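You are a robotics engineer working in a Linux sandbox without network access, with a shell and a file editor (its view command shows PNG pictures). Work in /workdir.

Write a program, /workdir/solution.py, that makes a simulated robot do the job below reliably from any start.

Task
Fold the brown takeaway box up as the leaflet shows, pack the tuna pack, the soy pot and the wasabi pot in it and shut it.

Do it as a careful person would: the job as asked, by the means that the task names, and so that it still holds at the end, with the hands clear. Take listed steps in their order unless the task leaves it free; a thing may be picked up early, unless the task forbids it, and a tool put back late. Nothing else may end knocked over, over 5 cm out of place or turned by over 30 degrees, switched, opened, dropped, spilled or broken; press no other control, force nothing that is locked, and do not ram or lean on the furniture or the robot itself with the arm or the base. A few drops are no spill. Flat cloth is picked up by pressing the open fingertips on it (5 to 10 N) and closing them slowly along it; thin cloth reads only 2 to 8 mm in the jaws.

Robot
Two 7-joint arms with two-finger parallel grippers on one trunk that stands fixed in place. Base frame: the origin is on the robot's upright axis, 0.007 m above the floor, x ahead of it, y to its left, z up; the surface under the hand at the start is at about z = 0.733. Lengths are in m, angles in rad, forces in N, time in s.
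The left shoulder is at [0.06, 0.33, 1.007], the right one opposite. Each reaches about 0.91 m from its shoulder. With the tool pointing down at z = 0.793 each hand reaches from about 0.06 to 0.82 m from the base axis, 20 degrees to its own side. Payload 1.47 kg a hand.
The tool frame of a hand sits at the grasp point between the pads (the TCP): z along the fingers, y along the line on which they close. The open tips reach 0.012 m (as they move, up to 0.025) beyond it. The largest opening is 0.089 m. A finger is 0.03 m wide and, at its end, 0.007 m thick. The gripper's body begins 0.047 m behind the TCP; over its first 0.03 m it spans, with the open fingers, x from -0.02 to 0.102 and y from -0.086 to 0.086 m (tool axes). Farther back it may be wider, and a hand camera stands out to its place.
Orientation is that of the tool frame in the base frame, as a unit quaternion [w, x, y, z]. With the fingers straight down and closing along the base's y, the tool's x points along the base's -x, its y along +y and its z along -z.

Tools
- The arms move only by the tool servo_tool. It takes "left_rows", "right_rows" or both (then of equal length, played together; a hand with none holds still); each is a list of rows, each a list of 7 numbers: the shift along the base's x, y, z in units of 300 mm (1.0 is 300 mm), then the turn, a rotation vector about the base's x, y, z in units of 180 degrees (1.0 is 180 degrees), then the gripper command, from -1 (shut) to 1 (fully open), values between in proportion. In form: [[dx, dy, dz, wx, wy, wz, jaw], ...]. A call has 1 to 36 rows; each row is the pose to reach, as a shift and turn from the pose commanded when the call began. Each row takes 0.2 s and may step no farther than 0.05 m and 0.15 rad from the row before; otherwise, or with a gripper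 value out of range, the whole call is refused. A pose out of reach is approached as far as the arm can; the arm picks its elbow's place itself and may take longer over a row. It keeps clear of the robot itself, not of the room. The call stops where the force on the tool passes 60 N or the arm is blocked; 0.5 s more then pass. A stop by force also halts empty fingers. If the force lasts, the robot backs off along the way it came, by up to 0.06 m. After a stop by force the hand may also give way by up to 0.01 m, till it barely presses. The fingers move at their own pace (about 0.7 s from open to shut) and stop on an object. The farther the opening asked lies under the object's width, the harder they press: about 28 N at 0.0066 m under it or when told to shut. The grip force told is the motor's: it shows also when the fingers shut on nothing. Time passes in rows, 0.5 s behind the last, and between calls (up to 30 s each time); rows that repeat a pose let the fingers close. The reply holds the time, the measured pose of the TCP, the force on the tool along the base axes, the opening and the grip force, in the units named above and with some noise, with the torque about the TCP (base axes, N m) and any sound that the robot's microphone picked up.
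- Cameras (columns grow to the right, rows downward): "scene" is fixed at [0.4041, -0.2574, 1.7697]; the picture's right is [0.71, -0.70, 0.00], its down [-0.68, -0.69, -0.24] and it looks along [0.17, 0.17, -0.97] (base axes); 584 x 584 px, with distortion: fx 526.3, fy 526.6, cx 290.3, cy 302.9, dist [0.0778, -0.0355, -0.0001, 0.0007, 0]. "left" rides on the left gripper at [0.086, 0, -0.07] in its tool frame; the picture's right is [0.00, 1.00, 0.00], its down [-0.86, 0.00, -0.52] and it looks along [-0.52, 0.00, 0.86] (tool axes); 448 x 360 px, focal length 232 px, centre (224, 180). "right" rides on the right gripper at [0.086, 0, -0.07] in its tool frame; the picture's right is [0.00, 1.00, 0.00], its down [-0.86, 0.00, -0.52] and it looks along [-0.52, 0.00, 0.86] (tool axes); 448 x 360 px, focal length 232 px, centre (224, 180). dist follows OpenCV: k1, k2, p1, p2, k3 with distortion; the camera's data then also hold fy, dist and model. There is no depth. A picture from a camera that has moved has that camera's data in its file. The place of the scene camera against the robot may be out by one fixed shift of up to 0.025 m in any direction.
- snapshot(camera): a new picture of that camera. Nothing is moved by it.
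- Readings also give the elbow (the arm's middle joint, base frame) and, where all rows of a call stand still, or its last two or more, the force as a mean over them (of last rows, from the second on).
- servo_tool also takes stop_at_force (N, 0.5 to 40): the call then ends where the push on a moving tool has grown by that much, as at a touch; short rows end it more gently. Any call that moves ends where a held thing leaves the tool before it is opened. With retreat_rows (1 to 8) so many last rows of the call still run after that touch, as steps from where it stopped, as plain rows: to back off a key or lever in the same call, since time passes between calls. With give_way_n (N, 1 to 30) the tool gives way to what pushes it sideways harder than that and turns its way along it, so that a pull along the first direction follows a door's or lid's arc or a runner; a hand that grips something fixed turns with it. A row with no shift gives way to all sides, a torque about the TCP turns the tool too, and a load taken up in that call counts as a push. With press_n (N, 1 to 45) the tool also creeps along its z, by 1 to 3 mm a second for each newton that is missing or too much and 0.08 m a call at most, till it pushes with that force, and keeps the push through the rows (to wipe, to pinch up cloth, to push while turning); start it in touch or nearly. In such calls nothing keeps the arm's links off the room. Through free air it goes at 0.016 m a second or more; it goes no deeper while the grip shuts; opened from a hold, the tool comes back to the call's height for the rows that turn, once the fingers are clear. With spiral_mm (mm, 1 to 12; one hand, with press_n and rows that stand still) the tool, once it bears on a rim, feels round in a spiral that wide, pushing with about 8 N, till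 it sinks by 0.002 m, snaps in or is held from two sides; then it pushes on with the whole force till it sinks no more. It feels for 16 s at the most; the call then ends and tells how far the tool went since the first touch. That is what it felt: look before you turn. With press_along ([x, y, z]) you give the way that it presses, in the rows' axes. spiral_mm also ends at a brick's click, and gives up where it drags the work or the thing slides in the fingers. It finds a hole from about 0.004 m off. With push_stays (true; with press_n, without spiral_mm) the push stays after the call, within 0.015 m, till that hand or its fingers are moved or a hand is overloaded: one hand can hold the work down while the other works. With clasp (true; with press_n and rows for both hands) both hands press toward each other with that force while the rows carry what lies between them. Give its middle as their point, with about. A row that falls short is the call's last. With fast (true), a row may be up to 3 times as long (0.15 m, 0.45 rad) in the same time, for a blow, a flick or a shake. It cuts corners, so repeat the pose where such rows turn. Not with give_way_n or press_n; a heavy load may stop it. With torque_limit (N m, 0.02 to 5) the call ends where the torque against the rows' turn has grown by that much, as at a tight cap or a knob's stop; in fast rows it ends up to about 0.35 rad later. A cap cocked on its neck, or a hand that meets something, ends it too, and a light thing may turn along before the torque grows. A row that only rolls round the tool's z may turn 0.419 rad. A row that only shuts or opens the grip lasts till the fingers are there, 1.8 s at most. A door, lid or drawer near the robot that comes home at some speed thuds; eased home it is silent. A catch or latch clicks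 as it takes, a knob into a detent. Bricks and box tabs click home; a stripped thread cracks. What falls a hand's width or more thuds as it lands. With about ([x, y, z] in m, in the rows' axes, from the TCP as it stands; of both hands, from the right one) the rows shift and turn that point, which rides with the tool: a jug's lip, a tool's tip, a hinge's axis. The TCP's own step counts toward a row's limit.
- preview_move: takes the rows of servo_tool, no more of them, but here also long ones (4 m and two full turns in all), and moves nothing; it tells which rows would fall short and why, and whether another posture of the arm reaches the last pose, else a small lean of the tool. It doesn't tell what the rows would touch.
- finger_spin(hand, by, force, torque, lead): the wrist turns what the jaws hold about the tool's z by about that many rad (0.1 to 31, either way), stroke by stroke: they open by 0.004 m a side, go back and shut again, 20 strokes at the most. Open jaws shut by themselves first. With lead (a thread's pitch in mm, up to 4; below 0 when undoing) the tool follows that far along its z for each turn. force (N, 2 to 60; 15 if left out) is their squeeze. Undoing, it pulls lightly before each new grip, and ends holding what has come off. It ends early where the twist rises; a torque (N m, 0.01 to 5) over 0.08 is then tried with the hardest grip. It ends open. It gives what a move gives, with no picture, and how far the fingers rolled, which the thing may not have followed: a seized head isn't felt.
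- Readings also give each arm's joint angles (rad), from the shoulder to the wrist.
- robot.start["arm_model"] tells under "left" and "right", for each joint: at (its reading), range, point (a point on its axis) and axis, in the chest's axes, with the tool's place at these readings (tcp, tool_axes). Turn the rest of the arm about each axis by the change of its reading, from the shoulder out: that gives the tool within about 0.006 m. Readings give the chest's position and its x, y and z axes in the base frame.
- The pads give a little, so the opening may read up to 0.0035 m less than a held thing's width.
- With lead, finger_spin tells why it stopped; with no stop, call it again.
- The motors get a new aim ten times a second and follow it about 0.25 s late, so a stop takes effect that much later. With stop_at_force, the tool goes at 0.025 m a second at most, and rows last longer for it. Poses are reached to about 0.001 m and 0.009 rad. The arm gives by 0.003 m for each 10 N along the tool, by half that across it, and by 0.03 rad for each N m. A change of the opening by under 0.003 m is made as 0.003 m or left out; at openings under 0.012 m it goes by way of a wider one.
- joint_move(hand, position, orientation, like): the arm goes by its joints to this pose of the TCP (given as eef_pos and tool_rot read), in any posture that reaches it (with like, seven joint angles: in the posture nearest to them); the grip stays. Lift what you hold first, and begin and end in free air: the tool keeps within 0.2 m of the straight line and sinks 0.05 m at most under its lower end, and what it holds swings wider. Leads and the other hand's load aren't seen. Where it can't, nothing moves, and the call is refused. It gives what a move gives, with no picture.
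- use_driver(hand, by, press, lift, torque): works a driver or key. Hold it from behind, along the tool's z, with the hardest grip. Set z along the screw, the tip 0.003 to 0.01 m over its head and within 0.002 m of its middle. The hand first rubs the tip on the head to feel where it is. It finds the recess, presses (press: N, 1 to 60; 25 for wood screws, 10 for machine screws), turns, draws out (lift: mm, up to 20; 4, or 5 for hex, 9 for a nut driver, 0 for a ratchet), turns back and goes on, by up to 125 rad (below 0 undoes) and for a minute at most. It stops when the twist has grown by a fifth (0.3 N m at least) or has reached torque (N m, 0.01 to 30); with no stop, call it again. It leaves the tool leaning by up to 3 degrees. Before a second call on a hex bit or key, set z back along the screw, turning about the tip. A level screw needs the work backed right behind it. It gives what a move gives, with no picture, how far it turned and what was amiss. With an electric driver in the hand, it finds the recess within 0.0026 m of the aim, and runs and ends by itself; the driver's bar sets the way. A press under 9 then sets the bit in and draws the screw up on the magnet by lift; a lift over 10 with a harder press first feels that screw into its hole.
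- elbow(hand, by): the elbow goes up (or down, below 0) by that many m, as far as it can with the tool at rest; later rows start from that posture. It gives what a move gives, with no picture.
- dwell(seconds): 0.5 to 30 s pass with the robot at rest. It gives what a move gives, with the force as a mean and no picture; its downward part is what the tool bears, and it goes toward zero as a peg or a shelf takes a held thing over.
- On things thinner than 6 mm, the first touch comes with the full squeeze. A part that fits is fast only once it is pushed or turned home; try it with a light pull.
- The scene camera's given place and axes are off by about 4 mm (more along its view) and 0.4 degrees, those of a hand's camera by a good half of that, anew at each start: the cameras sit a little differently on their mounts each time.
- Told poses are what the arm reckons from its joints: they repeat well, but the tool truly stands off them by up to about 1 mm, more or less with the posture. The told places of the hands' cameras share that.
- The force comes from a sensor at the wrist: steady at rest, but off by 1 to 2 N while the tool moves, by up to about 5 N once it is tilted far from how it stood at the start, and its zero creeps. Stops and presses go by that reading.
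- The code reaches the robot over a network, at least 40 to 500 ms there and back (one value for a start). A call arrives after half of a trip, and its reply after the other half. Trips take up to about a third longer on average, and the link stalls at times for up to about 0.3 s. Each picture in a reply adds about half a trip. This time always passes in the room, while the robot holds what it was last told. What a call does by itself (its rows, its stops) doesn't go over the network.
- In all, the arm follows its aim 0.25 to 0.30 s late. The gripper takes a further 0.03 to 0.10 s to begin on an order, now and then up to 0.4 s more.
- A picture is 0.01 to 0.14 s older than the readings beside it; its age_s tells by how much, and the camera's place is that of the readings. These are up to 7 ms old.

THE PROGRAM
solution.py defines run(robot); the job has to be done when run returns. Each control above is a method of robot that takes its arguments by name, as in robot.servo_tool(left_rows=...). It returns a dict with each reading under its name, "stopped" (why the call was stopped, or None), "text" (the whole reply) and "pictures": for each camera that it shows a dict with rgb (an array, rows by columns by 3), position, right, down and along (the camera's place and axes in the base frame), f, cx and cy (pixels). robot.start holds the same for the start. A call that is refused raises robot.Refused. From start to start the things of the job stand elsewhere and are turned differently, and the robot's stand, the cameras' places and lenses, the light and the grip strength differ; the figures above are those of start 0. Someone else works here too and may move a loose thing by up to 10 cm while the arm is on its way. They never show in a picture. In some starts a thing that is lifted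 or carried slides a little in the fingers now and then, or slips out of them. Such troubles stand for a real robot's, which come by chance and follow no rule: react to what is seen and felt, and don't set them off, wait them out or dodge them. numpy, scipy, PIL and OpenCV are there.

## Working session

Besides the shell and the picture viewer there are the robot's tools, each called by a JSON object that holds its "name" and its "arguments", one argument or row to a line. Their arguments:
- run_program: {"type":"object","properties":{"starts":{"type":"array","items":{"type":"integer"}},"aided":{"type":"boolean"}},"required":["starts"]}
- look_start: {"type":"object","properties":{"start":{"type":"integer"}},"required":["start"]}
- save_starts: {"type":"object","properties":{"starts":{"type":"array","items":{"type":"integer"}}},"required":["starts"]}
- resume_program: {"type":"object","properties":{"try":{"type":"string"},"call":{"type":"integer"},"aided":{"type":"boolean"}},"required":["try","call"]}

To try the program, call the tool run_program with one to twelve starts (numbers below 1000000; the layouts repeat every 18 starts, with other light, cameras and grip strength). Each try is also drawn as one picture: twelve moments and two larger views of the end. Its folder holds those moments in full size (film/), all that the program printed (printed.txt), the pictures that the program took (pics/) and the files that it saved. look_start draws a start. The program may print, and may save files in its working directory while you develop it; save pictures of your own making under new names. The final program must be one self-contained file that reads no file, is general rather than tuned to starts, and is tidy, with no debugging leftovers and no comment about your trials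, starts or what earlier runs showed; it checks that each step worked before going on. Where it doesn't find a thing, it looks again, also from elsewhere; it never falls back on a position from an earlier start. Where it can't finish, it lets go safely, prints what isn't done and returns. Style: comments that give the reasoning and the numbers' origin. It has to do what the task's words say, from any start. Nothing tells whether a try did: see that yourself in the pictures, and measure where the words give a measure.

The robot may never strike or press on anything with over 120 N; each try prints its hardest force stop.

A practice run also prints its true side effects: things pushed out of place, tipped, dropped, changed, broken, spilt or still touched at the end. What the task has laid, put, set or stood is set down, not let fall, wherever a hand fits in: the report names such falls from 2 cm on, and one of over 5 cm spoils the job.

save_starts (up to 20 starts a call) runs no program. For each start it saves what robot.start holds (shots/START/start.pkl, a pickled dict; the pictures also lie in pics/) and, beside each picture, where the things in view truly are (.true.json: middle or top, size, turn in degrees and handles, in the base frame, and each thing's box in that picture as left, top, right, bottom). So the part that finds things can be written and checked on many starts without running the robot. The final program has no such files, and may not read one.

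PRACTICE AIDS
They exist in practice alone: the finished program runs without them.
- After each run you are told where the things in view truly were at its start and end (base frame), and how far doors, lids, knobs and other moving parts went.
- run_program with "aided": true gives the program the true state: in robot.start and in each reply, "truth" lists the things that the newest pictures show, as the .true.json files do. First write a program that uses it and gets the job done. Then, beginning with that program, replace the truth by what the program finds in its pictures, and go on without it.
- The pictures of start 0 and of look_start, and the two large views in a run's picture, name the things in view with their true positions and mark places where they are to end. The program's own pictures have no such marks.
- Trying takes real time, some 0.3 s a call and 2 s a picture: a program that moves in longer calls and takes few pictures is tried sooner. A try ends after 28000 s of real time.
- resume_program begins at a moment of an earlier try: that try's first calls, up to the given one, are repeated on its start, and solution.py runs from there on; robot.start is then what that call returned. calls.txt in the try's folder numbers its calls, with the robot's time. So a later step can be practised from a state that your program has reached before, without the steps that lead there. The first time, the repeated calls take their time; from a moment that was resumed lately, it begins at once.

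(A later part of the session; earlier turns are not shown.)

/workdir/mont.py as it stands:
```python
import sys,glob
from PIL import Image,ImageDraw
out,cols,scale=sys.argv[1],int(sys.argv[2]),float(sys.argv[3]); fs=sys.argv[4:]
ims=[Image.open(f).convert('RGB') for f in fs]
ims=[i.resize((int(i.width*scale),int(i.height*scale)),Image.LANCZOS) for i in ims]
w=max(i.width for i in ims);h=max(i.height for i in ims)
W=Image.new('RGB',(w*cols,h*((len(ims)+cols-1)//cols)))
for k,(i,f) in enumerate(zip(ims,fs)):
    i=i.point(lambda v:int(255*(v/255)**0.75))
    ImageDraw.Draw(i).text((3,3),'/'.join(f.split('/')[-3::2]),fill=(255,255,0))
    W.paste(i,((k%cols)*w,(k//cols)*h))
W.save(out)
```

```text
truly, parts that move: brown takeaway box right back ear turns from 90 (shut) to 0 (open) degrees: 0.1 at the start, -60.7 to 157.5 on the way, 92 at the end; brown takeaway box right side turns from 90 (shut) to 0 (open) degrees: -0 at the start, -0 to 155.4 on the way, 89.9 at the end; brown takeaway box right lid wing turns from 90 (shut) to 0 (open) degrees: 0 at the start, -0.2 to 102.7 on the way, 88 at the end; brown takeaway box back wall turns from 90 (shut) to 0 (open) degrees: 0.1 at the start, -3.1 to 90.6 on the way, 90.4 at the end; brown takeaway box right front ear turns from 90 (shut) to 0 (open) degrees: 0 at the start, -60.8 to 141.5 on the way, 89.6 at the end; brown takeaway box lid turns from 90 (shut) to 0 (open) degrees: -0.1 at the start, -1.8 to 91.8 on the way, 91.8 at the end; brown takeaway box left back ear turns from 90 (shut) to 0 (open) degrees: 0.1 at the start, -63 to 160.7 on the way, 93.5 at the end; brown takeaway box front wall turns from 90 (shut) to 0 (open) degrees: 0.1 at the start, -0.1 to 90.7 on the way, 89.5 at the end
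Trouble: stopped in row 7 (right hand): the force on the tool passed its limit at 90 N (the readings are from after the stop); the commanded pose is now the measured one
Trouble: stopped in row 10 (right hand): the force on the tool passed its limit at 62 N (the readings are from after the stop); the commanded pose is now the measured one
Trouble in standing back: right hand out of reach, approached as far as the arm can: row 1 (row 1: the arm can't take that pose from this posture; short by 0.0 m and 0.07 rad)
The box is folded, packed and shut.

start 4058: the program ran to its end; ended at 836 s after 396 calls; force stops 0; side effects: none; picture: runs/107_start4058/film.png
truly, at the start (base frame, m): brown takeaway box middle [0.608, -0.201, 0.751], turned -175.0 degrees; tuna pack middle [0.591, 0.202, 0.763], turned -154.0 degrees; brown takeaway box inside top [0.608, -0.203, 0.752], turned -175.0 degrees; soy pot middle [0.622, 0.138, 0.764], turned -154.0 degrees; wasabi pot middle [0.654, 0.071, 0.764], turned -154.0 degrees; brown takeaway box right side middle [0.497, -0.212, 0.751], turned to 0.0 degrees (shut 90.0, open 0.0); brown takeaway box right front ear middle [0.486, -0.095, 0.751], turned to -0.0 degrees (shut 90.0, open 0.0); brown takeaway box right back ear middle [0.508, -0.328, 0.751], turned to 0.1 degrees (shut 90.0, open 0.0); order tray middle [0.622, 0.138, 0.753], turned -154.0 degrees; brown takeaway box front wall middle [0.597, -0.084, 0.751], turned to 0.1 degrees (shut 90.0, open 0.0); brown takeaway box inner wall middle [0.592, -0.027, 0.751], turned to 0.0 degrees (shut 90.0, open 0.0); brown takeaway box wall top middle [0.595, -0.056, 0.751], turned to 0.0 degrees (shut 90.0, open 0.0); grinder nut middle [0.711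, 0.317, 0.902], turned -98.0 degrees; grinder head middle [0.711, 0.317, 0.874], turned -98.0 degrees; brown takeaway box back wall middle [0.619, -0.318, 0.751], turned to 0.0 degrees (shut 90.0, open 0.0); grinder barrel middle [0.711, 0.317, 0.815], turned -98.0 degrees
truly, at the end (base frame, m): brown takeaway box middle [0.521, -0.136, 0.751], turned 176.0 degrees; brown takeaway box inside top [0.521, -0.138, 0.752], turned 176.0 degrees; brown takeaway box wall top middle [0.527, -0.048, 0.802], turned to 94.9 degrees (shut 90.0, open 0.0); brown takeaway box front wall middle [0.527, -0.044, 0.776], turned to 89.5 degrees (shut 90.0, open 0.0); brown takeaway box inner wall middle [0.527, -0.051, 0.776], turned to 84.3 degrees (shut 90.0, open 0.0); brown takeaway box lid flap middle [0.526, -0.055, 0.774], turned to 88.5 degrees (shut 90.0, open 0.0); order tray middle [0.622, 0.138, 0.753], turned -154.0 degrees; brown takeaway box back wall middle [0.515, -0.227, 0.776], turned to 90.4 degrees (shut 90.0, open 0.0); brown takeaway box left back ear middle [0.573, -0.226, 0.776], turned to 94.6 degrees (shut 90.0, open 0.0); brown takeaway box lid middle [0.52, -0.141, 0.798], turned to 91.8 degrees (shut 90.0, open 0.0); brown takeaway box right lid wing middle [0.438, -0.132, 0.778], turned to 88.0 degrees (shut 90.0, open 0.0); brown takeaway box right side middle [0.434, -0.13, 0.776], turned to 89.8 degrees (shut 90.0, open 0.0); brown takeaway box left lid wing middle [0.6, -0.143, 0.779], turned to 96.4 degrees (shut 90.0, open 0.0); brown takeaway box left side middle [0.607, -0.142, 0.776], turned to 89.9 degrees (shut 90.0, open 0.0); grinder head middle [0.711, 0.317, 0.874], turned -98.0 degrees; grinder nut middle [0.711, 0.317, 0.902], turned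 -98.0 degrees
truly, parts that move: brown takeaway box right side turns from 90 (shut) to 0 (open) degrees: 0 at the start, 0 to 152.6 on the way, 89.8 at the end; brown takeaway box right front ear turns from 90 (shut) to 0 (open) degrees: -0 at the start, -51.2 to 140.1 on the way, 89.6 at the end; brown takeaway box right back ear turns from 90 (shut) to 0 (open) degrees: 0.1 at the start, -51.2 to 158.6 on the way, 92.6 at the end; brown takeaway box front wall turns from 90 (shut) to 0 (open) degrees: 0.1 at the start, -0.5 to 91.1 on the way, 89.5 at the end; brown takeaway box inner wall turns from 90 (shut) to 0 (open) degrees: 0 at the start, 0 to 100 on the way, 84.3 at the end; brown takeaway box wall top turns from 90 (shut) to 0 (open) degrees: 0 at the start, 0 to 97.7 on the way, 94.9 at the end; brown takeaway box back wall turns from 90 (shut) to 0 (open) degrees: 0 at the start, 0 to 90.6 on the way, 90.4 at the end; brown takeaway box right lid wing turns from 90 (shut) to 0 (open) degrees: 0 at the start, 0 to 103.2 on the way, 88 at the end
The box is folded, packed and shut.

start 4059: the program ran to its end; ended at 796 s after 398 calls; force stops 0; side effects: none; picture: runs/107_start4059/film.png
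truly, at the start (base frame, m): brown takeaway box middle [0.513, -0.206, 0.75], turned 149.0 degrees; tuna pack middle [0.718, 0.115, 0.763], turned 68.0 degrees; brown takeaway box inside top [0.512, -0.208, 0.751], turned 149.0 degrees; soy pot middle [0.654, 0.14, 0.764], turned 68.0 degrees; wasabi pot middle [0.589, 0.166, 0.764], turned 68.0 degrees; brown takeaway box right side middle [0.417, -0.148, 0.75], turned to 0.0 degrees (shut 90.0, open 0.0); brown takeaway box right front ear middle [0.477, -0.048, 0.75], turned to -0.0 degrees (shut 90.0, open 0.0); grinder nut middle [0.572, 0.385, 0.914], turned -91.0 degrees; brown takeaway box right back ear middle [0.356, -0.248, 0.75], turned to 0.1 degrees (shut 90.0, open 0.0); brown takeaway box front wall middle [0.573, -0.106, 0.75], turned to 0.1 degrees (shut 90.0, open 0.0); grinder head middle [0.572, 0.385, 0.884], turned -91.0 degrees; brown takeaway box wall top middle [0.588, -0.081, 0.75], turned to 0.0 degrees (shut 90.0, open 0.0); brown takeaway box back wall middle [0.452, -0.307, 0.75], turned to 0.0 degrees (shut 90.0, open 0.0); brown takeaway box inner wall middle [0.603, -0.057, 0.75], turned to 0.0 degrees (shut 90.0, open 0.0); brown takeaway box left side middle [0.609, -0.264, 0.75], turned to 0.0 degrees (shut 90.0, open 0.0); grinder barrel middle [0.572, 0.385, 0.82], turned -91.0 degrees
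truly, at the end (base frame, m): brown takeaway box middle [0.464, -0.138, 0.75], turned 180.0 degrees; brown takeaway box inside top [0.464, -0.14, 0.751], turned 180.0 degrees; brown takeaway box wall top middle [0.464, -0.05, 0.801], turned to 94.9 degrees (shut 90.0, open 0.0); brown takeaway box front wall middle [0.464, -0.047, 0.775], turned to 89.5 degrees (shut 90.0, open 0.0); brown takeaway box inner wall middle [0.464, -0.054, 0.775], turned to 84.3 degrees (shut 90.0, open 0.0); brown takeaway box back wall middle [0.464, -0.23, 0.775], turned to 89.4 degrees (shut 90.0, open 0.0); brown takeaway box left back ear middle [0.522, -0.225, 0.775], turned to 94.0 degrees (shut 90.0, open 0.0); brown takeaway box lid middle [0.464, -0.144, 0.797], turned to 92.8 degrees (shut 90.0, open 0.0); order tray middle [0.654, 0.14, 0.752], turned 68.0 degrees; brown takeaway box right side middle [0.378, -0.138, 0.775], turned to 89.8 degrees (shut 90.0, open 0.0); brown takeaway box left lid wing middle [0.544, -0.141, 0.778], turned to 95.9 degrees (shut 90.0, open 0.0); brown takeaway box right lid wing middle [0.381, -0.141, 0.777], turned to 88.0 degrees (shut 90.0, open 0.0); brown takeaway box left side middle [0.551, -0.139, 0.775], turned to 89.9 degrees (shut 90.0, open 0.0); grinder head middle [0.572, 0.385, 0.884], turned -91.0 degrees; grinder nut middle [0.572, 0.385, 0.914], turned -91.0 degrees; grinder barrel middle [0.572, 0.385, 0.82], turned -91.0 degrees
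truly, parts that move: brown takeaway box right side turns from 90 (shut) to 0 (open) degrees: 0 at the start, 0 to 152.3 on the way, 89.8 at the end; brown takeaway box right front ear turns from 90 (shut) to 0 (open) degrees: -0 at the start, -50.2 to 139.6 on the way, 89.6 at the end; brown takeaway box right back ear turns from 90 (shut) to 0 (open) degrees: 0.1 at the start, -50.2 to 154.3 on the way, 90.1 at the end; brown takeaway box front wall turns from 90 (shut) to 0 (open) degrees: 0.1 at the start, -0.1 to 91.1 on the way, 89.5 at the end; brown takeaway box wall top turns from 90 (shut) to 0 (open) degrees: 0 at the start, 0 to 97.4 on the way, 94.9 at the end; brown takeaway box back wall turns from 90 (shut) to 0 (open) degrees: 0 at the start, -0.2 to 90.5 on the way, 89.4 at the end; brown takeaway box inner wall turns from 90 (shut) to 0 (open) degrees: 0 at the start, 0 to 109 on the way, 84.3 at the end; brown takeaway box left side turns from 90 (shut) to 0 (open) degrees: 0 at the start, 0 to 152.2 on the way, 89.9 at the end
The box is folded, packed and shut.

start 4060: the program ran to its end; ended at 813 s after 406 calls; force stops 0; side effects: none; picture: runs/107_start4060/film.png
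truly, at the start (base frame, m): brown takeaway box middle [0.492, -0.196, 0.746], turned -180.0 degrees; tuna pack middle [0.492, 0.07, 0.759], turned 14.0 degrees; brown takeaway box inside top [0.492, -0.198, 0.747], turned -180.0 degrees; soy pot middle [0.476, 0.136, 0.759], turned 14.0 degrees; wasabi pot middle [0.459, 0.204, 0.759], turned 14.0 degrees; brown takeaway box back wall middle [0.493, -0.314, 0.746], turned to 0.0 degrees (shut 90.0, open 0.0); brown takeaway box left back ear middle [0.605, -0.313, 0.746], turned to 0.1 degrees (shut 90.0, open 0.0); brown takeaway box left side middle [0.605, -0.196, 0.746], turned to 0.0 degrees (shut 90.0, open 0.0); brown takeaway box lid middle [0.493, -0.426, 0.746], turned to -0.0 degrees (shut 90.0, open 0.0); brown takeaway box right back ear middle [0.381, -0.313, 0.746], turned to 0.1 degrees (shut 90.0, open 0.0); grinder nut middle [0.461, 0.352, 0.902], turned -87.0 degrees; brown takeaway box left lid wing middle [0.595, -0.429, 0.746], turned to 0.0 degrees (shut 90.0, open 0.0); brown takeaway box right side middle [0.38, -0.196, 0.746], turned to 0.0 degrees (shut 90.0, open 0.0); brown takeaway box front wall middle [0.492, -0.079, 0.746], turned to 0.1 degrees (shut 90.0, open 0.0); brown takeaway box left front ear middle [0.604, -0.079, 0.746], turned to -0.0 degrees (shut 90.0, open 0.0); grinder head middle [0.461, 0.352, 0.873], turned -87.0 degrees
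truly, at the end (base frame, m): brown takeaway box middle [0.464, -0.142, 0.746], turned 179.0 degrees; order tray middle [0.476, 0.136, 0.748], turned 14.0 degrees; brown takeaway box wall top middle [0.466, -0.053, 0.797], turned to 94.1 degrees (shut 90.0, open 0.0); brown takeaway box front wall middle [0.466, -0.05, 0.771], turned to 89.5 degrees (shut 90.0, open 0.0); brown takeaway box inner wall middle [0.466, -0.057, 0.771], turned to 85.0 degrees (shut 90.0, open 0.0); brown takeaway box back wall middle [0.463, -0.235, 0.771], turned to 87.7 degrees (shut 90.0, open 0.0); brown takeaway box left back ear middle [0.521, -0.231, 0.771], turned to 89.5 degrees (shut 90.0, open 0.0); brown takeaway box lid middle [0.464, -0.149, 0.793], turned to 94.5 degrees (shut 90.0, open 0.0); brown takeaway box left lid wing middle [0.544, -0.147, 0.774], turned to 96.3 degrees (shut 90.0, open 0.0); brown takeaway box right lid wing middle [0.382, -0.145, 0.773], turned to 87.9 degrees (shut 90.0, open 0.0); brown takeaway box right side middle [0.378, -0.141, 0.771], turned to 89.7 degrees (shut 90.0, open 0.0); brown takeaway box left side middle [0.551, -0.143, 0.771], turned to 90.1 degrees (shut 90.0, open 0.0); grinder head middle [0.461, 0.352, 0.873], turned -87.0 degrees; grinder nut middle [0.461, 0.352, 0.902], turned -87.0 degrees; grinder barrel middle [0.461, 0.352, 0.812], turned -87.0 degrees; grinder foot middle [0.461, 0.352, 0.824], turned -87.0 degrees
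truly, parts that move: brown takeaway box back wall turns from 90 (shut) to 0 (open) degrees: 0 at the start, 0 to 90.6 on the way, 87.7 at the end; brown takeaway box left back ear turns from 90 (shut) to 0 (open) degrees: 0.1 at the start, -63 to 159 on the way, 89.5 at the end; brown takeaway box left side turns from 90 (shut) to 0 (open) degrees: 0 at the start, 0 to 156.6 on the way, 90.1 at the end; brown takeaway box lid turns from 90 (shut) to 0 (open) degrees: -0 at the start, -2.4 to 94.5 on the way, 94.5 at the end; brown takeaway box right back ear turns from 90 (shut) to 0 (open) degrees: 0.1 at the start, -46.4 to 157.1 on the way, 89.7 at the end; brown takeaway box left lid wing turns from 90 (shut) to 0 (open) degrees: 0 at the start, 0 to 165.7 on the way, 96.3 at the end; brown takeaway box right side turns from 90 (shut) to 0 (open) degrees: 0 at the start, 0 to 151.2 on the way, 89.7 at the end; brown takeaway box front wall turns from 90 (shut) to 0 (open) degrees: 0.1 at the start, -0.5 to 91 on the way, 89.5 at the end
The wasabi pot is not in the hand; looking for it again.
The box is folded, packed and shut.

start 4061: the program ran to its end; ended at 919 s after 399 calls; force stops 0; side effects: none; picture: runs/107_start4061/film.png
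truly, at the start (base frame, m): brown takeaway box middle [0.596, -0.29, 0.735], turned -167.0 degrees; tuna pack middle [0.689, 0.234, 0.748], turned 161.0 degrees; brown takeaway box inside top [0.596, -0.292, 0.736], turned -167.0 degrees; soy pot middle [0.663, 0.161, 0.747], turned 161.0 degrees; wasabi pot middle [0.636, 0.084, 0.747], turned 161.0 degrees; brown takeaway box right front ear middle [0.46, -0.201, 0.735], turned to -0.0 degrees (shut 90.0, open 0.0); brown takeaway box inner wall middle [0.557, -0.12, 0.735], turned to 0.0 degrees (shut 90.0, open 0.0); brown takeaway box wall top middle [0.563, -0.148, 0.735], turned to 0.0 degrees (shut 90.0, open 0.0); brown takeaway box front wall middle [0.569, -0.176, 0.735], turned to 0.1 degrees (shut 90.0, open 0.0); brown takeaway box right side middle [0.486, -0.315, 0.735], turned to 0.0 degrees (shut 90.0, open 0.0); grinder nut middle [0.624, 0.394, 0.894], turned -89.0 degrees; grinder head middle [0.624, 0.394, 0.865], turned -89.0 degrees; brown takeaway box left front ear middle [0.679, -0.151, 0.735], turned to -0.0 degrees (shut 90.0, open 0.0); order tray middle [0.663, 0.161, 0.738], turned 161.0 degrees; grinder barrel middle [0.624, 0.394, 0.802], turned -89.0 degrees; brown takeaway box right back ear middle [0.513, -0.429, 0.735], turned to 0.1 degrees (shut 90.0, open 0.0)
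truly, at the end (base frame, m): brown takeaway box middle [0.512, -0.139, 0.735], turned 179.0 degrees; brown takeaway box inside top [0.512, -0.141, 0.736], turned 179.0 degrees; brown takeaway box wall top middle [0.514, -0.051, 0.786], turned to 94.8 degrees (shut 90.0, open 0.0); brown takeaway box front wall middle [0.514, -0.048, 0.761], turned to 89.5 degrees (shut 90.0, open 0.0); brown takeaway box inner wall middle [0.514, -0.055, 0.76], turned to 84.4 degrees (shut 90.0, open 0.0); brown takeaway box back wall middle [0.51, -0.231, 0.761], turned to 89.4 degrees (shut 90.0, open 0.0); order tray middle [0.663, 0.161, 0.738], turned 161.0 degrees; brown takeaway box left back ear middle [0.568, -0.227, 0.76], turned to 92.7 degrees (shut 90.0, open 0.0); brown takeaway box lid middle [0.512, -0.145, 0.783], turned to 92.8 degrees (shut 90.0, open 0.0); brown takeaway box left lid wing middle [0.592, -0.144, 0.763], turned to 95.9 degrees (shut 90.0, open 0.0); brown takeaway box right lid wing middle [0.429, -0.141, 0.763], turned to 88.0 degrees (shut 90.0, open 0.0); brown takeaway box left side middle [0.599, -0.141, 0.761], turned to 89.8 degrees (shut 90.0, open 0.0); brown takeaway box right side middle [0.425, -0.138, 0.761], turned to 89.9 degrees (shut 90.0, open 0.0); grinder head middle [0.624, 0.394, 0.865], turned -89.0 degrees; grinder nut middle [0.624, 0.394, 0.894], turned -89.0 degrees; grinder barrel middle [0.624, 0.394, 0.802], turned -89.0 degrees
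truly, parts that move: brown takeaway box right front ear turns from 90 (shut) to 0 (open) degrees: -0 at the start, -52.3 to 140.4 on the way, 89.6 at the end; brown takeaway box inner wall turns from 90 (shut) to 0 (open) degrees: 0 at the start, 0 to 101.1 on the way, 84.4 at the end; brown takeaway box wall top turns from 90 (shut) to 0 (open) degrees: 0 at the start, 0 to 97.5 on the way, 94.8 at the end; brown takeaway box front wall turns from 90 (shut) to 0 (open) degrees: 0.1 at the start, -0.2 to 91.1 on the way, 89.5 at the end; brown takeaway box right side turns from 90 (shut) to 0 (open) degrees: 0 at the start, 0 to 152.9 on the way, 89.9 at the end; brown takeaway box left front ear turns from 90 (shut) to 0 (open) degrees: -0 at the start, -34.2 to 139.4 on the way, 89.6 at the end; brown takeaway box right back ear turns from 90 (shut) to 0 (open) degrees: 0.1 at the start, -52.3 to 158.4 on the way, 92.5 at the end; brown takeaway box back wall turns from 90 (shut) to 0 (open) degrees: 0 at the start, -0.1 to 90.6 on the way, 89.4 at the end
The box is folded, packed and shut.

start 4062: the program ran to its end; ended at 865 s after 393 calls; force stops 0; side effects: none; picture: runs/107_start4062/film.png
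truly, at the start (base frame, m): brown takeaway box middle [0.513, -0.016, 0.747], turned -148.0 degrees; tuna pack middle [0.498, 0.293, 0.759], turned -80.0 degrees; brown takeaway box inside top [0.514, -0.017, 0.748], turned -148.0 degrees; soy pot middle [0.572, 0.306, 0.759], turned -80.0 degrees; wasabi pot middle [0.648, 0.32, 0.759], turned -80.0 degrees; grinder nut middle [0.463, 0.527, 0.896], turned -82.0 degrees; brown takeaway box right side middle [0.417, -0.074, 0.747], turned to 0.0 degrees (shut 90.0, open 0.0); grinder head middle [0.463, 0.527, 0.868], turned -82.0 degrees; brown takeaway box front wall middle [0.452, 0.084, 0.747], turned to 0.1 degrees (shut 90.0, open 0.0); brown takeaway box right front ear middle [0.356, 0.026, 0.747], turned to -0.0 degrees (shut 90.0, open 0.0); brown takeaway box wall top middle [0.436, 0.109, 0.747], turned to 0.0 degrees (shut 90.0, open 0.0); brown takeaway box back wall middle [0.574, -0.116, 0.747], turned to 0.0 degrees (shut 90.0, open 0.0); brown takeaway box right back ear middle [0.479, -0.174, 0.747], turned to 0.1 degrees (shut 90.0, open 0.0); brown takeaway box left side middle [0.609, 0.043, 0.747], turned to 0.0 degrees (shut 90.0, open 0.0); brown takeaway box inner wall middle [0.421, 0.133, 0.747], turned to 0.0 degrees (shut 90.0, open 0.0); order tray middle [0.572, 0.306, 0.75], turned -80.0 degrees
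truly, at the end (base frame, m): brown takeaway box middle [0.462, -0.139, 0.747], turned 180.0 degrees; brown takeaway box inside top [0.462, -0.141, 0.748], turned 180.0 degrees; brown takeaway box wall top middle [0.462, -0.051, 0.798], turned to 94.9 degrees (shut 90.0, open 0.0); brown takeaway box front wall middle [0.462, -0.048, 0.773], turned to 89.5 degrees (shut 90.0, open 0.0); brown takeaway box inner wall middle [0.462, -0.055, 0.772], turned to 84.3 degrees (shut 90.0, open 0.0); brown takeaway box lid flap middle [0.462, -0.058, 0.77], turned to 87.5 degrees (shut 90.0, open 0.0); brown takeaway box back wall middle [0.461, -0.231, 0.773], turned to 89.6 degrees (shut 90.0, open 0.0); brown takeaway box left back ear middle [0.519, -0.226, 0.772], turned to 93.9 degrees (shut 90.0, open 0.0); brown takeaway box lid middle [0.462, -0.145, 0.795], turned to 92.6 degrees (shut 90.0, open 0.0); brown takeaway box left lid wing middle [0.541, -0.143, 0.775], turned to 96.3 degrees (shut 90.0, open 0.0); brown takeaway box left side middle [0.548, -0.14, 0.773], turned to 89.9 degrees (shut 90.0, open 0.0); brown takeaway box right lid wing middle [0.379, -0.142, 0.775], turned to 88.0 degrees (shut 90.0, open 0.0); brown takeaway box right side middle [0.375, -0.139, 0.773], turned to 89.8 degrees (shut 90.0, open 0.0); order tray middle [0.571, 0.306, 0.75], turned -80.0 degrees; box leaflet middle [0.881, 0.16, 0.878], turned -82.0 degrees
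truly, parts that move: brown takeaway box right side turns from 90 (shut) to 0 (open) degrees: 0 at the start, 0 to 152.8 on the way, 89.8 at the end; brown takeaway box front wall turns from 90 (shut) to 0 (open) degrees: 0.1 at the start, -0.3 to 91.4 on the way, 89.5 at the end; brown takeaway box right front ear turns from 90 (shut) to 0 (open) degrees: -0 at the start, -51.5 to 140.1 on the way, 89.6 at the end; brown takeaway box wall top turns from 90 (shut) to 0 (open) degrees: 0 at the start, 0 to 97.3 on the way, 94.9 at the end; brown takeaway box back wall turns from 90 (shut) to 0 (open) degrees: 0 at the start, -1 to 90.6 on the way, 89.6 at the end; brown takeaway box right back ear turns from 90 (shut) to 0 (open) degrees: 0.1 at the start, -51.4 to 157.6 on the way, 91.9 at the end; brown takeaway box left side turns from 90 (shut) to 0 (open) degrees: 0 at the start, 0 to 148.1 on the way, 89.9 at the end; brown takeaway box inner wall turns from 90 (shut) to 0 (open) degrees: 0 at the start, 0 to 108.6 on the way, 84.3 at the end
The box is folded, packed and shut.

start 4063: the program ran to its end; ended at 906 s after 393 calls; force stops 0; side effects: none; picture: runs/107_start4063/film.png
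truly, at the start (base frame, m): brown takeaway box middle [0.631, -0.21, 0.74], turned 172.0 degrees; tuna pack middle [0.681, 0.206, 0.753], turned 136.0 degrees; brown takeaway box inside top [0.631, -0.212, 0.742], turned 172.0 degrees; soy pot middle [0.634, 0.157, 0.753], turned 136.0 degrees; wasabi pot middle [0.585, 0.105, 0.753], turned 136.0 degrees; grinder nut middle [0.621, 0.372, 0.897], turned -89.0 degrees; grinder head middle [0.621, 0.372, 0.868], turned -89.0 degrees; grinder barrel middle [0.621, 0.372, 0.807], turned -89.0 degrees; brown takeaway box right side middle [0.52, -0.195, 0.74], turned to -0.0 degrees (shut 90.0, open 0.0); grinder foot middle [0.621, 0.372, 0.819], turned -89.0 degrees; order tray middle [0.634, 0.157, 0.743], turned 136.0 degrees; brown takeaway box right front ear middle [0.536, -0.079, 0.74], turned to 0.0 degrees (shut 90.0, open 0.0); brown takeaway box right back ear middle [0.504, -0.311, 0.74], turned to 0.1 degrees (shut 90.0, open 0.0); worn burr middle [0.538, 0.495, 0.752], turned -89.0 degrees; spares dish middle [0.538, 0.495, 0.745], turned -89.0 degrees; brown takeaway box front wall middle [0.647, -0.094, 0.74], turned to 0.1 degrees (shut 90.0, open 0.0)
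truly, at the end (base frame, m): brown takeaway box middle [0.508, -0.136, 0.74], turned 179.0 degrees; brown takeaway box inside top [0.508, -0.138, 0.742], turned 179.0 degrees; brown takeaway box wall top middle [0.509, -0.048, 0.791], turned to 94.4 degrees (shut 90.0, open 0.0); brown takeaway box front wall middle [0.509, -0.044, 0.766], turned to 89.5 degrees (shut 90.0, open 0.0); brown takeaway box inner wall middle [0.509, -0.051, 0.766], turned to 84.8 degrees (shut 90.0, open 0.0); brown takeaway box lid flap middle [0.509, -0.056, 0.764], turned to 85.9 degrees (shut 90.0, open 0.0); order tray middle [0.634, 0.157, 0.743], turned 136.0 degrees; brown takeaway box back wall middle [0.507, -0.228, 0.766], turned to 88.2 degrees (shut 90.0, open 0.0); brown takeaway box left back ear middle [0.566, -0.223, 0.766], turned to 94.0 degrees (shut 90.0, open 0.0); brown takeaway box lid middle [0.508, -0.143, 0.788], turned to 94.0 degrees (shut 90.0, open 0.0); brown takeaway box right side middle [0.422, -0.135, 0.766], turned to 89.7 degrees (shut 90.0, open 0.0); brown takeaway box right lid wing middle [0.426, -0.139, 0.768], turned to 87.9 degrees (shut 90.0, open 0.0); brown takeaway box left side middle [0.595, -0.137, 0.766], turned to 89.8 degrees (shut 90.0, open 0.0); brown takeaway box left lid wing middle [0.588, -0.141, 0.768], turned to 96.4 degrees (shut 90.0, open 0.0); grinder head middle [0.621, 0.372, 0.868], turned -89.0 degrees; grinder nut middle [0.621, 0.372, 0.897], turned -89.0 degrees
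truly, parts that move: brown takeaway box right side turns from 90 (shut) to 0 (open) degrees: -0 at the start, -0 to 151.7 on the way, 89.7 at the end; brown takeaway box right front ear turns from 90 (shut) to 0 (open) degrees: 0 at the start, -48.1 to 139.7 on the way, 89.6 at the end; brown takeaway box right back ear turns from 90 (shut) to 0 (open) degrees: 0.1 at the start, -48.1 to 158.8 on the way, 92.9 at the end; brown takeaway box front wall turns from 90 (shut) to 0 (open) degrees: 0.1 at the start, -0.5 to 91.2 on the way, 89.5 at the end; brown takeaway box back wall turns from 90 (shut) to 0 (open) degrees: 0.1 at the start, 0 to 90.6 on the way, 88.2 at the end; brown takeaway box wall top turns from 90 (shut) to 0 (open) degrees: 0 at the start, 0 to 97.5 on the way, 94.4 at the end; brown takeaway box right lid wing turns from 90 (shut) to 0 (open) degrees: 0 at the start, 0 to 103.6 on the way, 87.9 at the end; brown takeaway box lid turns from 90 (shut) to 0 (open) degrees: -0.1 at the start, -2.8 to 94 on the way, 94 at the end
The box is folded, packed and shut.

start 4064: the program ran to its end; ended at 828 s after 394 calls; force stops 0; side effects: none; picture: runs/107_start4064/film.png
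truly, at the start (base frame, m): brown takeaway box middle [0.461, -0.146, 0.745], turned -148.0 degrees; tuna pack middle [0.49, 0.235, 0.757], turned -102.0 degrees; brown takeaway box inside top [0.462, -0.148, 0.746], turned -148.0 degrees; soy pot middle [0.564, 0.219, 0.757], turned -102.0 degrees; wasabi pot middle [0.642, 0.203, 0.757], turned -102.0 degrees; grinder nut middle [0.47, 0.403, 0.907], turned -85.0 degrees; brown takeaway box front wall middle [0.399, -0.047, 0.745], turned to 0.1 degrees (shut 90.0, open 0.0); grinder head middle [0.47, 0.403, 0.877], turned -85.0 degrees; brown takeaway box left side middle [0.556, -0.087, 0.745], turned to 0.0 degrees (shut 90.0, open 0.0); brown takeaway box wall top middle [0.383, -0.023, 0.745], turned to 0.0 degrees (shut 90.0, open 0.0); brown takeaway box right side middle [0.366, -0.206, 0.745], turned to 0.0 degrees (shut 90.0, open 0.0); brown takeaway box left front ear middle [0.494, 0.013, 0.745], turned to -0.0 degrees (shut 90.0, open 0.0); brown takeaway box inner wall middle [0.368, 0.002, 0.745], turned to 0.0 degrees (shut 90.0, open 0.0); brown takeaway box right front ear middle [0.304, -0.106, 0.745], turned to -0.0 degrees (shut 90.0, open 0.0); brown takeaway box back wall middle [0.523, -0.246, 0.745], turned to 0.0 degrees (shut 90.0, open 0.0); brown takeaway box left back ear middle [0.618, -0.186, 0.745], turned to 0.1 degrees (shut 90.0, open 0.0)
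truly, at the end (base frame, m): brown takeaway box middle [0.462, -0.138, 0.745], turned -179.0 degrees; brown takeaway box inside top [0.462, -0.14, 0.746], turned -179.0 degrees; brown takeaway box wall top middle [0.461, -0.049, 0.796], turned to 94.9 degrees (shut 90.0, open 0.0); brown takeaway box front wall middle [0.461, -0.046, 0.771], turned to 89.5 degrees (shut 90.0, open 0.0); brown takeaway box inner wall middle [0.461, -0.053, 0.77], turned to 84.3 degrees (shut 90.0, open 0.0); brown takeaway box lid flap middle [0.461, -0.057, 0.768], turned to 86.1 degrees (shut 90.0, open 0.0); brown takeaway box back wall middle [0.464, -0.23, 0.771], turned to 88.4 degrees (shut 90.0, open 0.0); brown takeaway box left back ear middle [0.522, -0.224, 0.77], turned to 93.2 degrees (shut 90.0, open 0.0); order tray middle [0.564, 0.219, 0.747], turned -102.0 degrees; brown takeaway box lid middle [0.462, -0.144, 0.793], turned to 93.8 degrees (shut 90.0, open 0.0); brown takeaway box left side middle [0.549, -0.137, 0.771], turned to 89.9 degrees (shut 90.0, open 0.0); brown takeaway box left lid wing middle [0.543, -0.141, 0.773], turned to 95.3 degrees (shut 90.0, open 0.0); brown takeaway box right side middle [0.376, -0.139, 0.771], turned to 89.9 degrees (shut 90.0, open 0.0); brown takeaway box right lid wing middle [0.38, -0.143, 0.773], turned to 88.0 degrees (shut 90.0, open 0.0); grinder head middle [0.47, 0.403, 0.877], turned -85.0 degrees; box leaflet middle [0.866, 0.014, 0.876], turned -85.0 degrees
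truly, parts that move: brown takeaway box front wall turns from 90 (shut) to 0 (open) degrees: 0.1 at the start, -0.1 to 91.2 on the way, 89.5 at the end; brown takeaway box left side turns from 90 (shut) to 0 (open) degrees: 0 at the start, 0 to 148.1 on the way, 89.9 at the end; brown takeaway box wall top turns from 90 (shut) to 0 (open) degrees: 0 at the start, 0 to 97.4 on the way, 94.9 at the end; brown takeaway box right side turns from 90 (shut) to 0 (open) degrees: 0 at the start, 0 to 153.3 on the way, 89.9 at the end; brown takeaway box left front ear turns from 90 (shut) to 0 (open) degrees: -0 at the start, -32.6 to 140.6 on the way, 89.6 at the end; brown takeaway box inner wall turns from 90 (shut) to 0 (open) degrees: 0 at the start, 0 to 100.6 on the way, 84.3 at the end; brown takeaway box right front ear turns from 90 (shut) to 0 (open) degrees: -0 at the start, -53.1 to 139.7 on the way, 89.6 at the end; brown takeaway box back wall turns from 90 (shut) to 0 (open) degrees: 0 at the start, 0 to 90.6 on the way, 88.4 at the end
The box is folded, packed and shut.

start 4065: the program ran to its end; ended at 795 s after 395 calls; force stops 0; side effects: none; picture: runs/107_start4065/film.png
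truly, at the start (base frame, m): brown takeaway box middle [0.555, -0.228, 0.737], turned 156.0 degrees; tuna pack middle [0.581, 0.199, 0.749], turned -133.0 degrees; brown takeaway box inside top [0.555, -0.23, 0.738], turned 156.0 degrees; soy pot middle [0.631, 0.151, 0.75], turned -133.0 degrees; wasabi pot middle [0.684, 0.102, 0.75], turned -133.0 degrees; grinder nut middle [0.627, 0.344, 0.899], turned -98.0 degrees; grinder head middle [0.627, 0.344, 0.869], turned -98.0 degrees; grinder barrel middle [0.627, 0.344, 0.806], turned -98.0 degrees; order tray middle [0.631, 0.151, 0.74], turned -133.0 degrees; grinder foot middle [0.627, 0.344, 0.818], turned -98.0 degrees; brown takeaway box right back ear middle [0.405, -0.288, 0.737], turned to 0.1 degrees (shut 90.0, open 0.0); brown takeaway box right side middle [0.453, -0.182, 0.737], turned to 0.0 degrees (shut 90.0, open 0.0); brown takeaway box back wall middle [0.507, -0.335, 0.737], turned to 0.0 degrees (shut 90.0, open 0.0); brown takeaway box right lid wing middle [0.366, -0.398, 0.737], turned to 0.0 degrees (shut 90.0, open 0.0); brown takeaway box lid middle [0.461, -0.437, 0.737], turned to -0.0 degrees (shut 90.0, open 0.0); brown takeaway box left back ear middle [0.609, -0.381, 0.737], turned to 0.1 degrees (shut 90.0, open 0.0)
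truly, at the end (base frame, m): brown takeaway box middle [0.461, -0.143, 0.737], turned 180.0 degrees; brown takeaway box inside top [0.461, -0.144, 0.738], turned 180.0 degrees; brown takeaway box wall top middle [0.461, -0.054, 0.788], turned to 94.8 degrees (shut 90.0, open 0.0); brown takeaway box front wall middle [0.461, -0.051, 0.763], turned to 89.5 degrees (shut 90.0, open 0.0); brown takeaway box inner wall middle [0.461, -0.058, 0.762], turned to 84.4 degrees (shut 90.0, open 0.0); brown takeaway box lid flap middle [0.461, -0.062, 0.76], turned to 85.6 degrees (shut 90.0, open 0.0); brown takeaway box back wall middle [0.46, -0.235, 0.763], turned to 88.0 degrees (shut 90.0, open 0.0); brown takeaway box left back ear middle [0.518, -0.23, 0.762], turned to 92.7 degrees (shut 90.0, open 0.0); brown takeaway box lid middle [0.461, -0.149, 0.785], turned to 94.2 degrees (shut 90.0, open 0.0); order tray middle [0.631, 0.151, 0.74], turned -133.0 degrees; brown takeaway box left lid wing middle [0.541, -0.147, 0.765], turned to 96.0 degrees (shut 90.0, open 0.0); brown takeaway box right lid wing middle [0.378, -0.146, 0.765], turned to 87.9 degrees (shut 90.0, open 0.0); brown takeaway box left side middle [0.547, -0.143, 0.763], turned to 89.8 degrees (shut 90.0, open 0.0); brown takeaway box right side middle [0.374, -0.142, 0.763], turned to 89.8 degrees (shut 90.0, open 0.0); grinder head middle [0.627, 0.344, 0.869], turned -98.0 degrees; grinder nut middle [0.627, 0.344, 0.899], turned -98.0 degrees
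truly, parts that move: brown takeaway box right back ear turns from 90 (shut) to 0 (open) degrees: 0.1 at the start, -40.4 to 156.4 on the way, 91.4 at the end; brown takeaway box right side turns from 90 (shut) to 0 (open) degrees: 0 at the start, 0 to 149.8 on the way, 89.8 at the end; brown takeaway box back wall turns from 90 (shut) to 0 (open) degrees: 0 at the start, -0.1 to 90.6 on the way, 88 at the end; brown takeaway box right lid wing turns from 90 (shut) to 0 (open) degrees: 0 at the start, -0.3 to 104.4 on the way, 87.9 at the end; brown takeaway box lid turns from 90 (shut) to 0 (open) degrees: -0 at the start, -3.1 to 94.2 on the way, 94.2 at the end; brown takeaway box left back ear turns from 90 (shut) to 0 (open) degrees: 0.1 at the start, -32.5 to 161.3 on the way, 92.7 at the end; brown takeaway box right front ear turns from 90 (shut) to 0 (open) degrees: -0 at the start, -40.5 to 140.1 on the way, 89.6 at the end; brown takeaway box left side turns from 90 (shut) to 0 (open) degrees: 0 at the start, 0 to 148.1 on the way, 89.8 at the end
The box is folded, packed and shut.

start 4066: the program ran to its end; ended at 936 s after 398 calls; force stops 0; side effects: none; picture: runs/107_start4066/film.png
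truly, at the start (base frame, m): brown takeaway box middle [0.499, -0.109, 0.738], turned -154.0 degrees; tuna pack middle [0.509, 0.295, 0.75], turned 162.0 degrees; brown takeaway box inside top [0.5, -0.11, 0.739], turned -154.0 degrees; soy pot middle [0.487, 0.231, 0.75], turned 162.0 degrees; wasabi pot middle [0.465, 0.164, 0.75], turned 162.0 degrees; grinder nut middle [0.445, 0.419, 0.879], turned -82.0 degrees; grinder head middle [0.445, 0.419, 0.853], turned -82.0 degrees; brown takeaway box left side middle [0.6, -0.06, 0.738], turned to 0.0 degrees (shut 90.0, open 0.0); brown takeaway box front wall middle [0.449, -0.003, 0.738], turned to 0.1 degrees (shut 90.0, open 0.0); brown takeaway box right side middle [0.398, -0.157, 0.738], turned to 0.0 degrees (shut 90.0, open 0.0); brown takeaway box back wall middle [0.55, -0.214, 0.738], turned to 0.0 degrees (shut 90.0, open 0.0); brown takeaway box wall top middle [0.436, 0.023, 0.738], turned to 0.0 degrees (shut 90.0, open 0.0); grinder barrel middle [0.445, 0.419, 0.797], turned -82.0 degrees; brown takeaway box left front ear middle [0.549, 0.046, 0.738], turned to -0.0 degrees (shut 90.0, open 0.0); brown takeaway box inner wall middle [0.424, 0.049, 0.738], turned to 0.0 degrees (shut 90.0, open 0.0); brown takeaway box left back ear middle [0.651, -0.165, 0.738], turned to 0.1 degrees (shut 90.0, open 0.0)
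truly, at the end (base frame, m): brown takeaway box middle [0.466, -0.141, 0.738], turned -179.0 degrees; brown takeaway box wall top middle [0.464, -0.052, 0.788], turned to 92.9 degrees (shut 90.0, open 0.0); brown takeaway box front wall middle [0.464, -0.049, 0.763], turned to 89.5 degrees (shut 90.0, open 0.0); brown takeaway box inner wall middle [0.464, -0.056, 0.763], turned to 86.2 degrees (shut 90.0, open 0.0); order tray middle [0.487, 0.231, 0.74], turned 162.0 degrees; brown takeaway box back wall middle [0.467, -0.233, 0.763], turned to 88.7 degrees (shut 90.0, open 0.0); brown takeaway box left back ear middle [0.525, -0.226, 0.763], turned to 93.2 degrees (shut 90.0, open 0.0); brown takeaway box lid middle [0.466, -0.147, 0.786], turned to 93.2 degrees (shut 90.0, open 0.0); brown takeaway box right lid wing middle [0.383, -0.146, 0.766], turned to 87.9 degrees (shut 90.0, open 0.0); brown takeaway box left lid wing middle [0.546, -0.142, 0.766], turned to 94.5 degrees (shut 90.0, open 0.0); brown takeaway box left side middle [0.552, -0.139, 0.763], turned to 89.6 degrees (shut 90.0, open 0.0); brown takeaway box right side middle [0.379, -0.142, 0.763], turned to 89.5 degrees (shut 90.0, open 0.0); grinder head middle [0.445, 0.419, 0.853], turned -82.0 degrees; grinder nut middle [0.445, 0.419, 0.879], turned -82.0 degrees; grinder barrel middle [0.445, 0.419, 0.797], turned -82.0 degrees; grinder foot middle [0.445, 0.419, 0.808], turned -82.0 degrees
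truly, parts that move: brown takeaway box left side turns from 90 (shut) to 0 (open) degrees: 0 at the start, 0 to 148.1 on the way, 89.6 at the end; brown takeaway box front wall turns from 90 (shut) to 0 (open) degrees: 0.1 at the start, -0 to 90.7 on the way, 89.5 at the end; brown takeaway box right side turns from 90 (shut) to 0 (open) degrees: 0 at the start, 0 to 154.9 on the way, 89.5 at the end; brown takeaway box back wall turns from 90 (shut) to 0 (open) degrees: 0 at the start, -3.2 to 90.6 on the way, 88.7 at the end; brown takeaway box wall top turns from 90 (shut) to 0 (open) degrees: 0 at the start, 0 to 94 on the way, 92.9 at the end; brown takeaway box left front ear turns from 90 (shut) to 0 (open) degrees: -0 at the start, -32.5 to 139.4 on the way, 89.6 at the end; brown takeaway box inner wall turns from 90 (shut) to 0 (open) degrees: 0 at the start, 0 to 107 on the way, 86.2 at the end; brown takeaway box left back ear turns from 90 (shut) to 0 (open) degrees: 0.1 at the start, -32.5 to 160.3 on the way, 93.2 at the end
The box is folded, packed and shut.
```

```bash
cd /workdir; fs=""; for d in runs/107_start*; do fs="$fs $(ls $d/pics/*_left.png | tail -3 | head -1)"; done; python3 mont.py v/inbox107.png 4 0.7 $fs; fs=""; for d in runs/107_start*; do fs="$fs $(ls $d/pics/*_right.png | tail -1)"; done; python3 mont.py v/shut107.png 4 0.6 $fs; grep -n "joint_move\|stop" runs/107_start4057/calls.txt | head -20; awk '{printf "%s:%s%s ", $1, $2, substr($4,1,2)=="se"?"":substr($4,1,2)}' runs/107_start4057/calls.txt | cut -c1-1900; echo; ls runs/107_start4057/pics/*.png | xargs -n1 basename | sed -n 22,55p | tr '\n' ' '
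```

```text
1:1 4.3 s joint_move
2:2 8.2 s joint_move
70:70 135.2 s joint_move
71:71 137.0 s joint_move
347:347 795.3 s joint_move
399:399 897.3 s joint_move
1:4.3jo 2:8.2jo 3:9.7 4:10.0sn 5:10.3sn 6:10.8sn 7:16.5 8:16.7sn 9:17.1sn 10:17.5sn 11:19.3 12:22.6 13:24.0 14:25.4 15:28.9 16:30.1 17:35.1 18:39.6 19:40.9 20:45.1 21:45.4sn 22:45.7sn 23:47.7 24:48.0sn 25:48.4sn 26:48.7sn 27:52.2 28:52.5sn 29:52.8sn 30:53.2sn 31:59.0 32:59.3sn 33:59.7sn 34:60.0sn 35:63.5 36:65.1 37:68.1 38:69.3 39:71.1 40:72.7 41:74.4 42:76.4 43:77.6 44:79.0 45:80.6 46:82.1 47:84.3 48:86.1 49:87.8 50:90.8 51:92.8 52:95.2 53:97.0 54:99.0 55:100.8 56:102.4 57:105.2 58:106.4 59:108.2 60:109.9 61:110.2sn 62:110.5sn 63:110.9sn 64:114.0 65:116.1 66:121.9 67:125.0 68:128.8 69:132.8 70:135.2jo 71:137.0jo 72:137.3sn 73:137.7sn 74:138.3sn 75:141.3 76:142.8 77:145.6 78:146.8 79:148.6 80:150.2 81:150.5sn 82:150.8sn 83:151.2sn 84:154.1 85:156.8 86:162.6 87:165.1 88:167.1 89:168.5 90:171.3 91:172.5 92:174.3 93:176.0 94:176.2sn 95:176.6sn 96:176.9sn 97:179.8 98:185.7 99:188.7 100:190.1 101:191.5 102:194.0 103:196.3 104:201.3 105:206.5 106:209.5 107:212.5 108:215.8 109:218.5 110:218.8sn 111:219.2sn 112:219.5sn 113:221.5 114:223.2 115:224.6 116:227.8 117:229.0 118:230.8 119:232.2 120:233.5 121:235.7 122:240.5 123:242.1 124:243.9 125:246.6 126:248.0 127:250.2 128:252.6 129:255.5 130:256.8 131:258.6 132:260.3 133:260.5sn 134:260.9sn 135:261.2sn 136:264.0 137:269.8 138:272.8 139:274.2 140:275.6 141:278.0 142:280.1 143:285.1 144:290.3 145:293.7 146:296.9 147:300.3 148:302.5 149:302.7sn 150:303.1sn 151:303.4sn 152:305.7 153:307.4 154:310.2 155:311.4 156:313.3 157:314.6 158:315.9 159:316.1sn 160:316.5sn 161:316.9sn 162:319.7 163:327.7 164:330.7 165:333.2 166:333.4sn 167:333.8sn 168:334.1sn 169:337.4 170:345.4 171:348.4 172:350.8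 173:351.1sn 174:351.5sn 175:351.8sn 176:353.7 177:355.2 178:356.6 179:360.0 180:361.6 181:364.6 182:365.8 183:367.4 184:368.9 185:369.1sn 186:369.5sn 187:369.9sn 188:372.9 189:381.0 190:384.2 191:387.5 192:387.8sn 193:388.3sn 194:388.6sn 195:392.0 1

078_right.png 079_scene.png 091_left.png 092_right.png 093_scene.png 101_left.png 102_right.png 103_scene.png 116_left.png 117_right.png 118_scene.png 135_left.png 136_right.png 137_scene.png 161_left.png 162_right.png 163_scene.png 179_left.png 180_right.png 181_scene.png 189_left.png 190_right.png 191_scene.png 196_left.png 197_right.png 199_scene.png 204_left.png 205_right.png 206_scene.png 216_left.png 217_right.png 218_scene.png 223_left.png 224_right.png 
```

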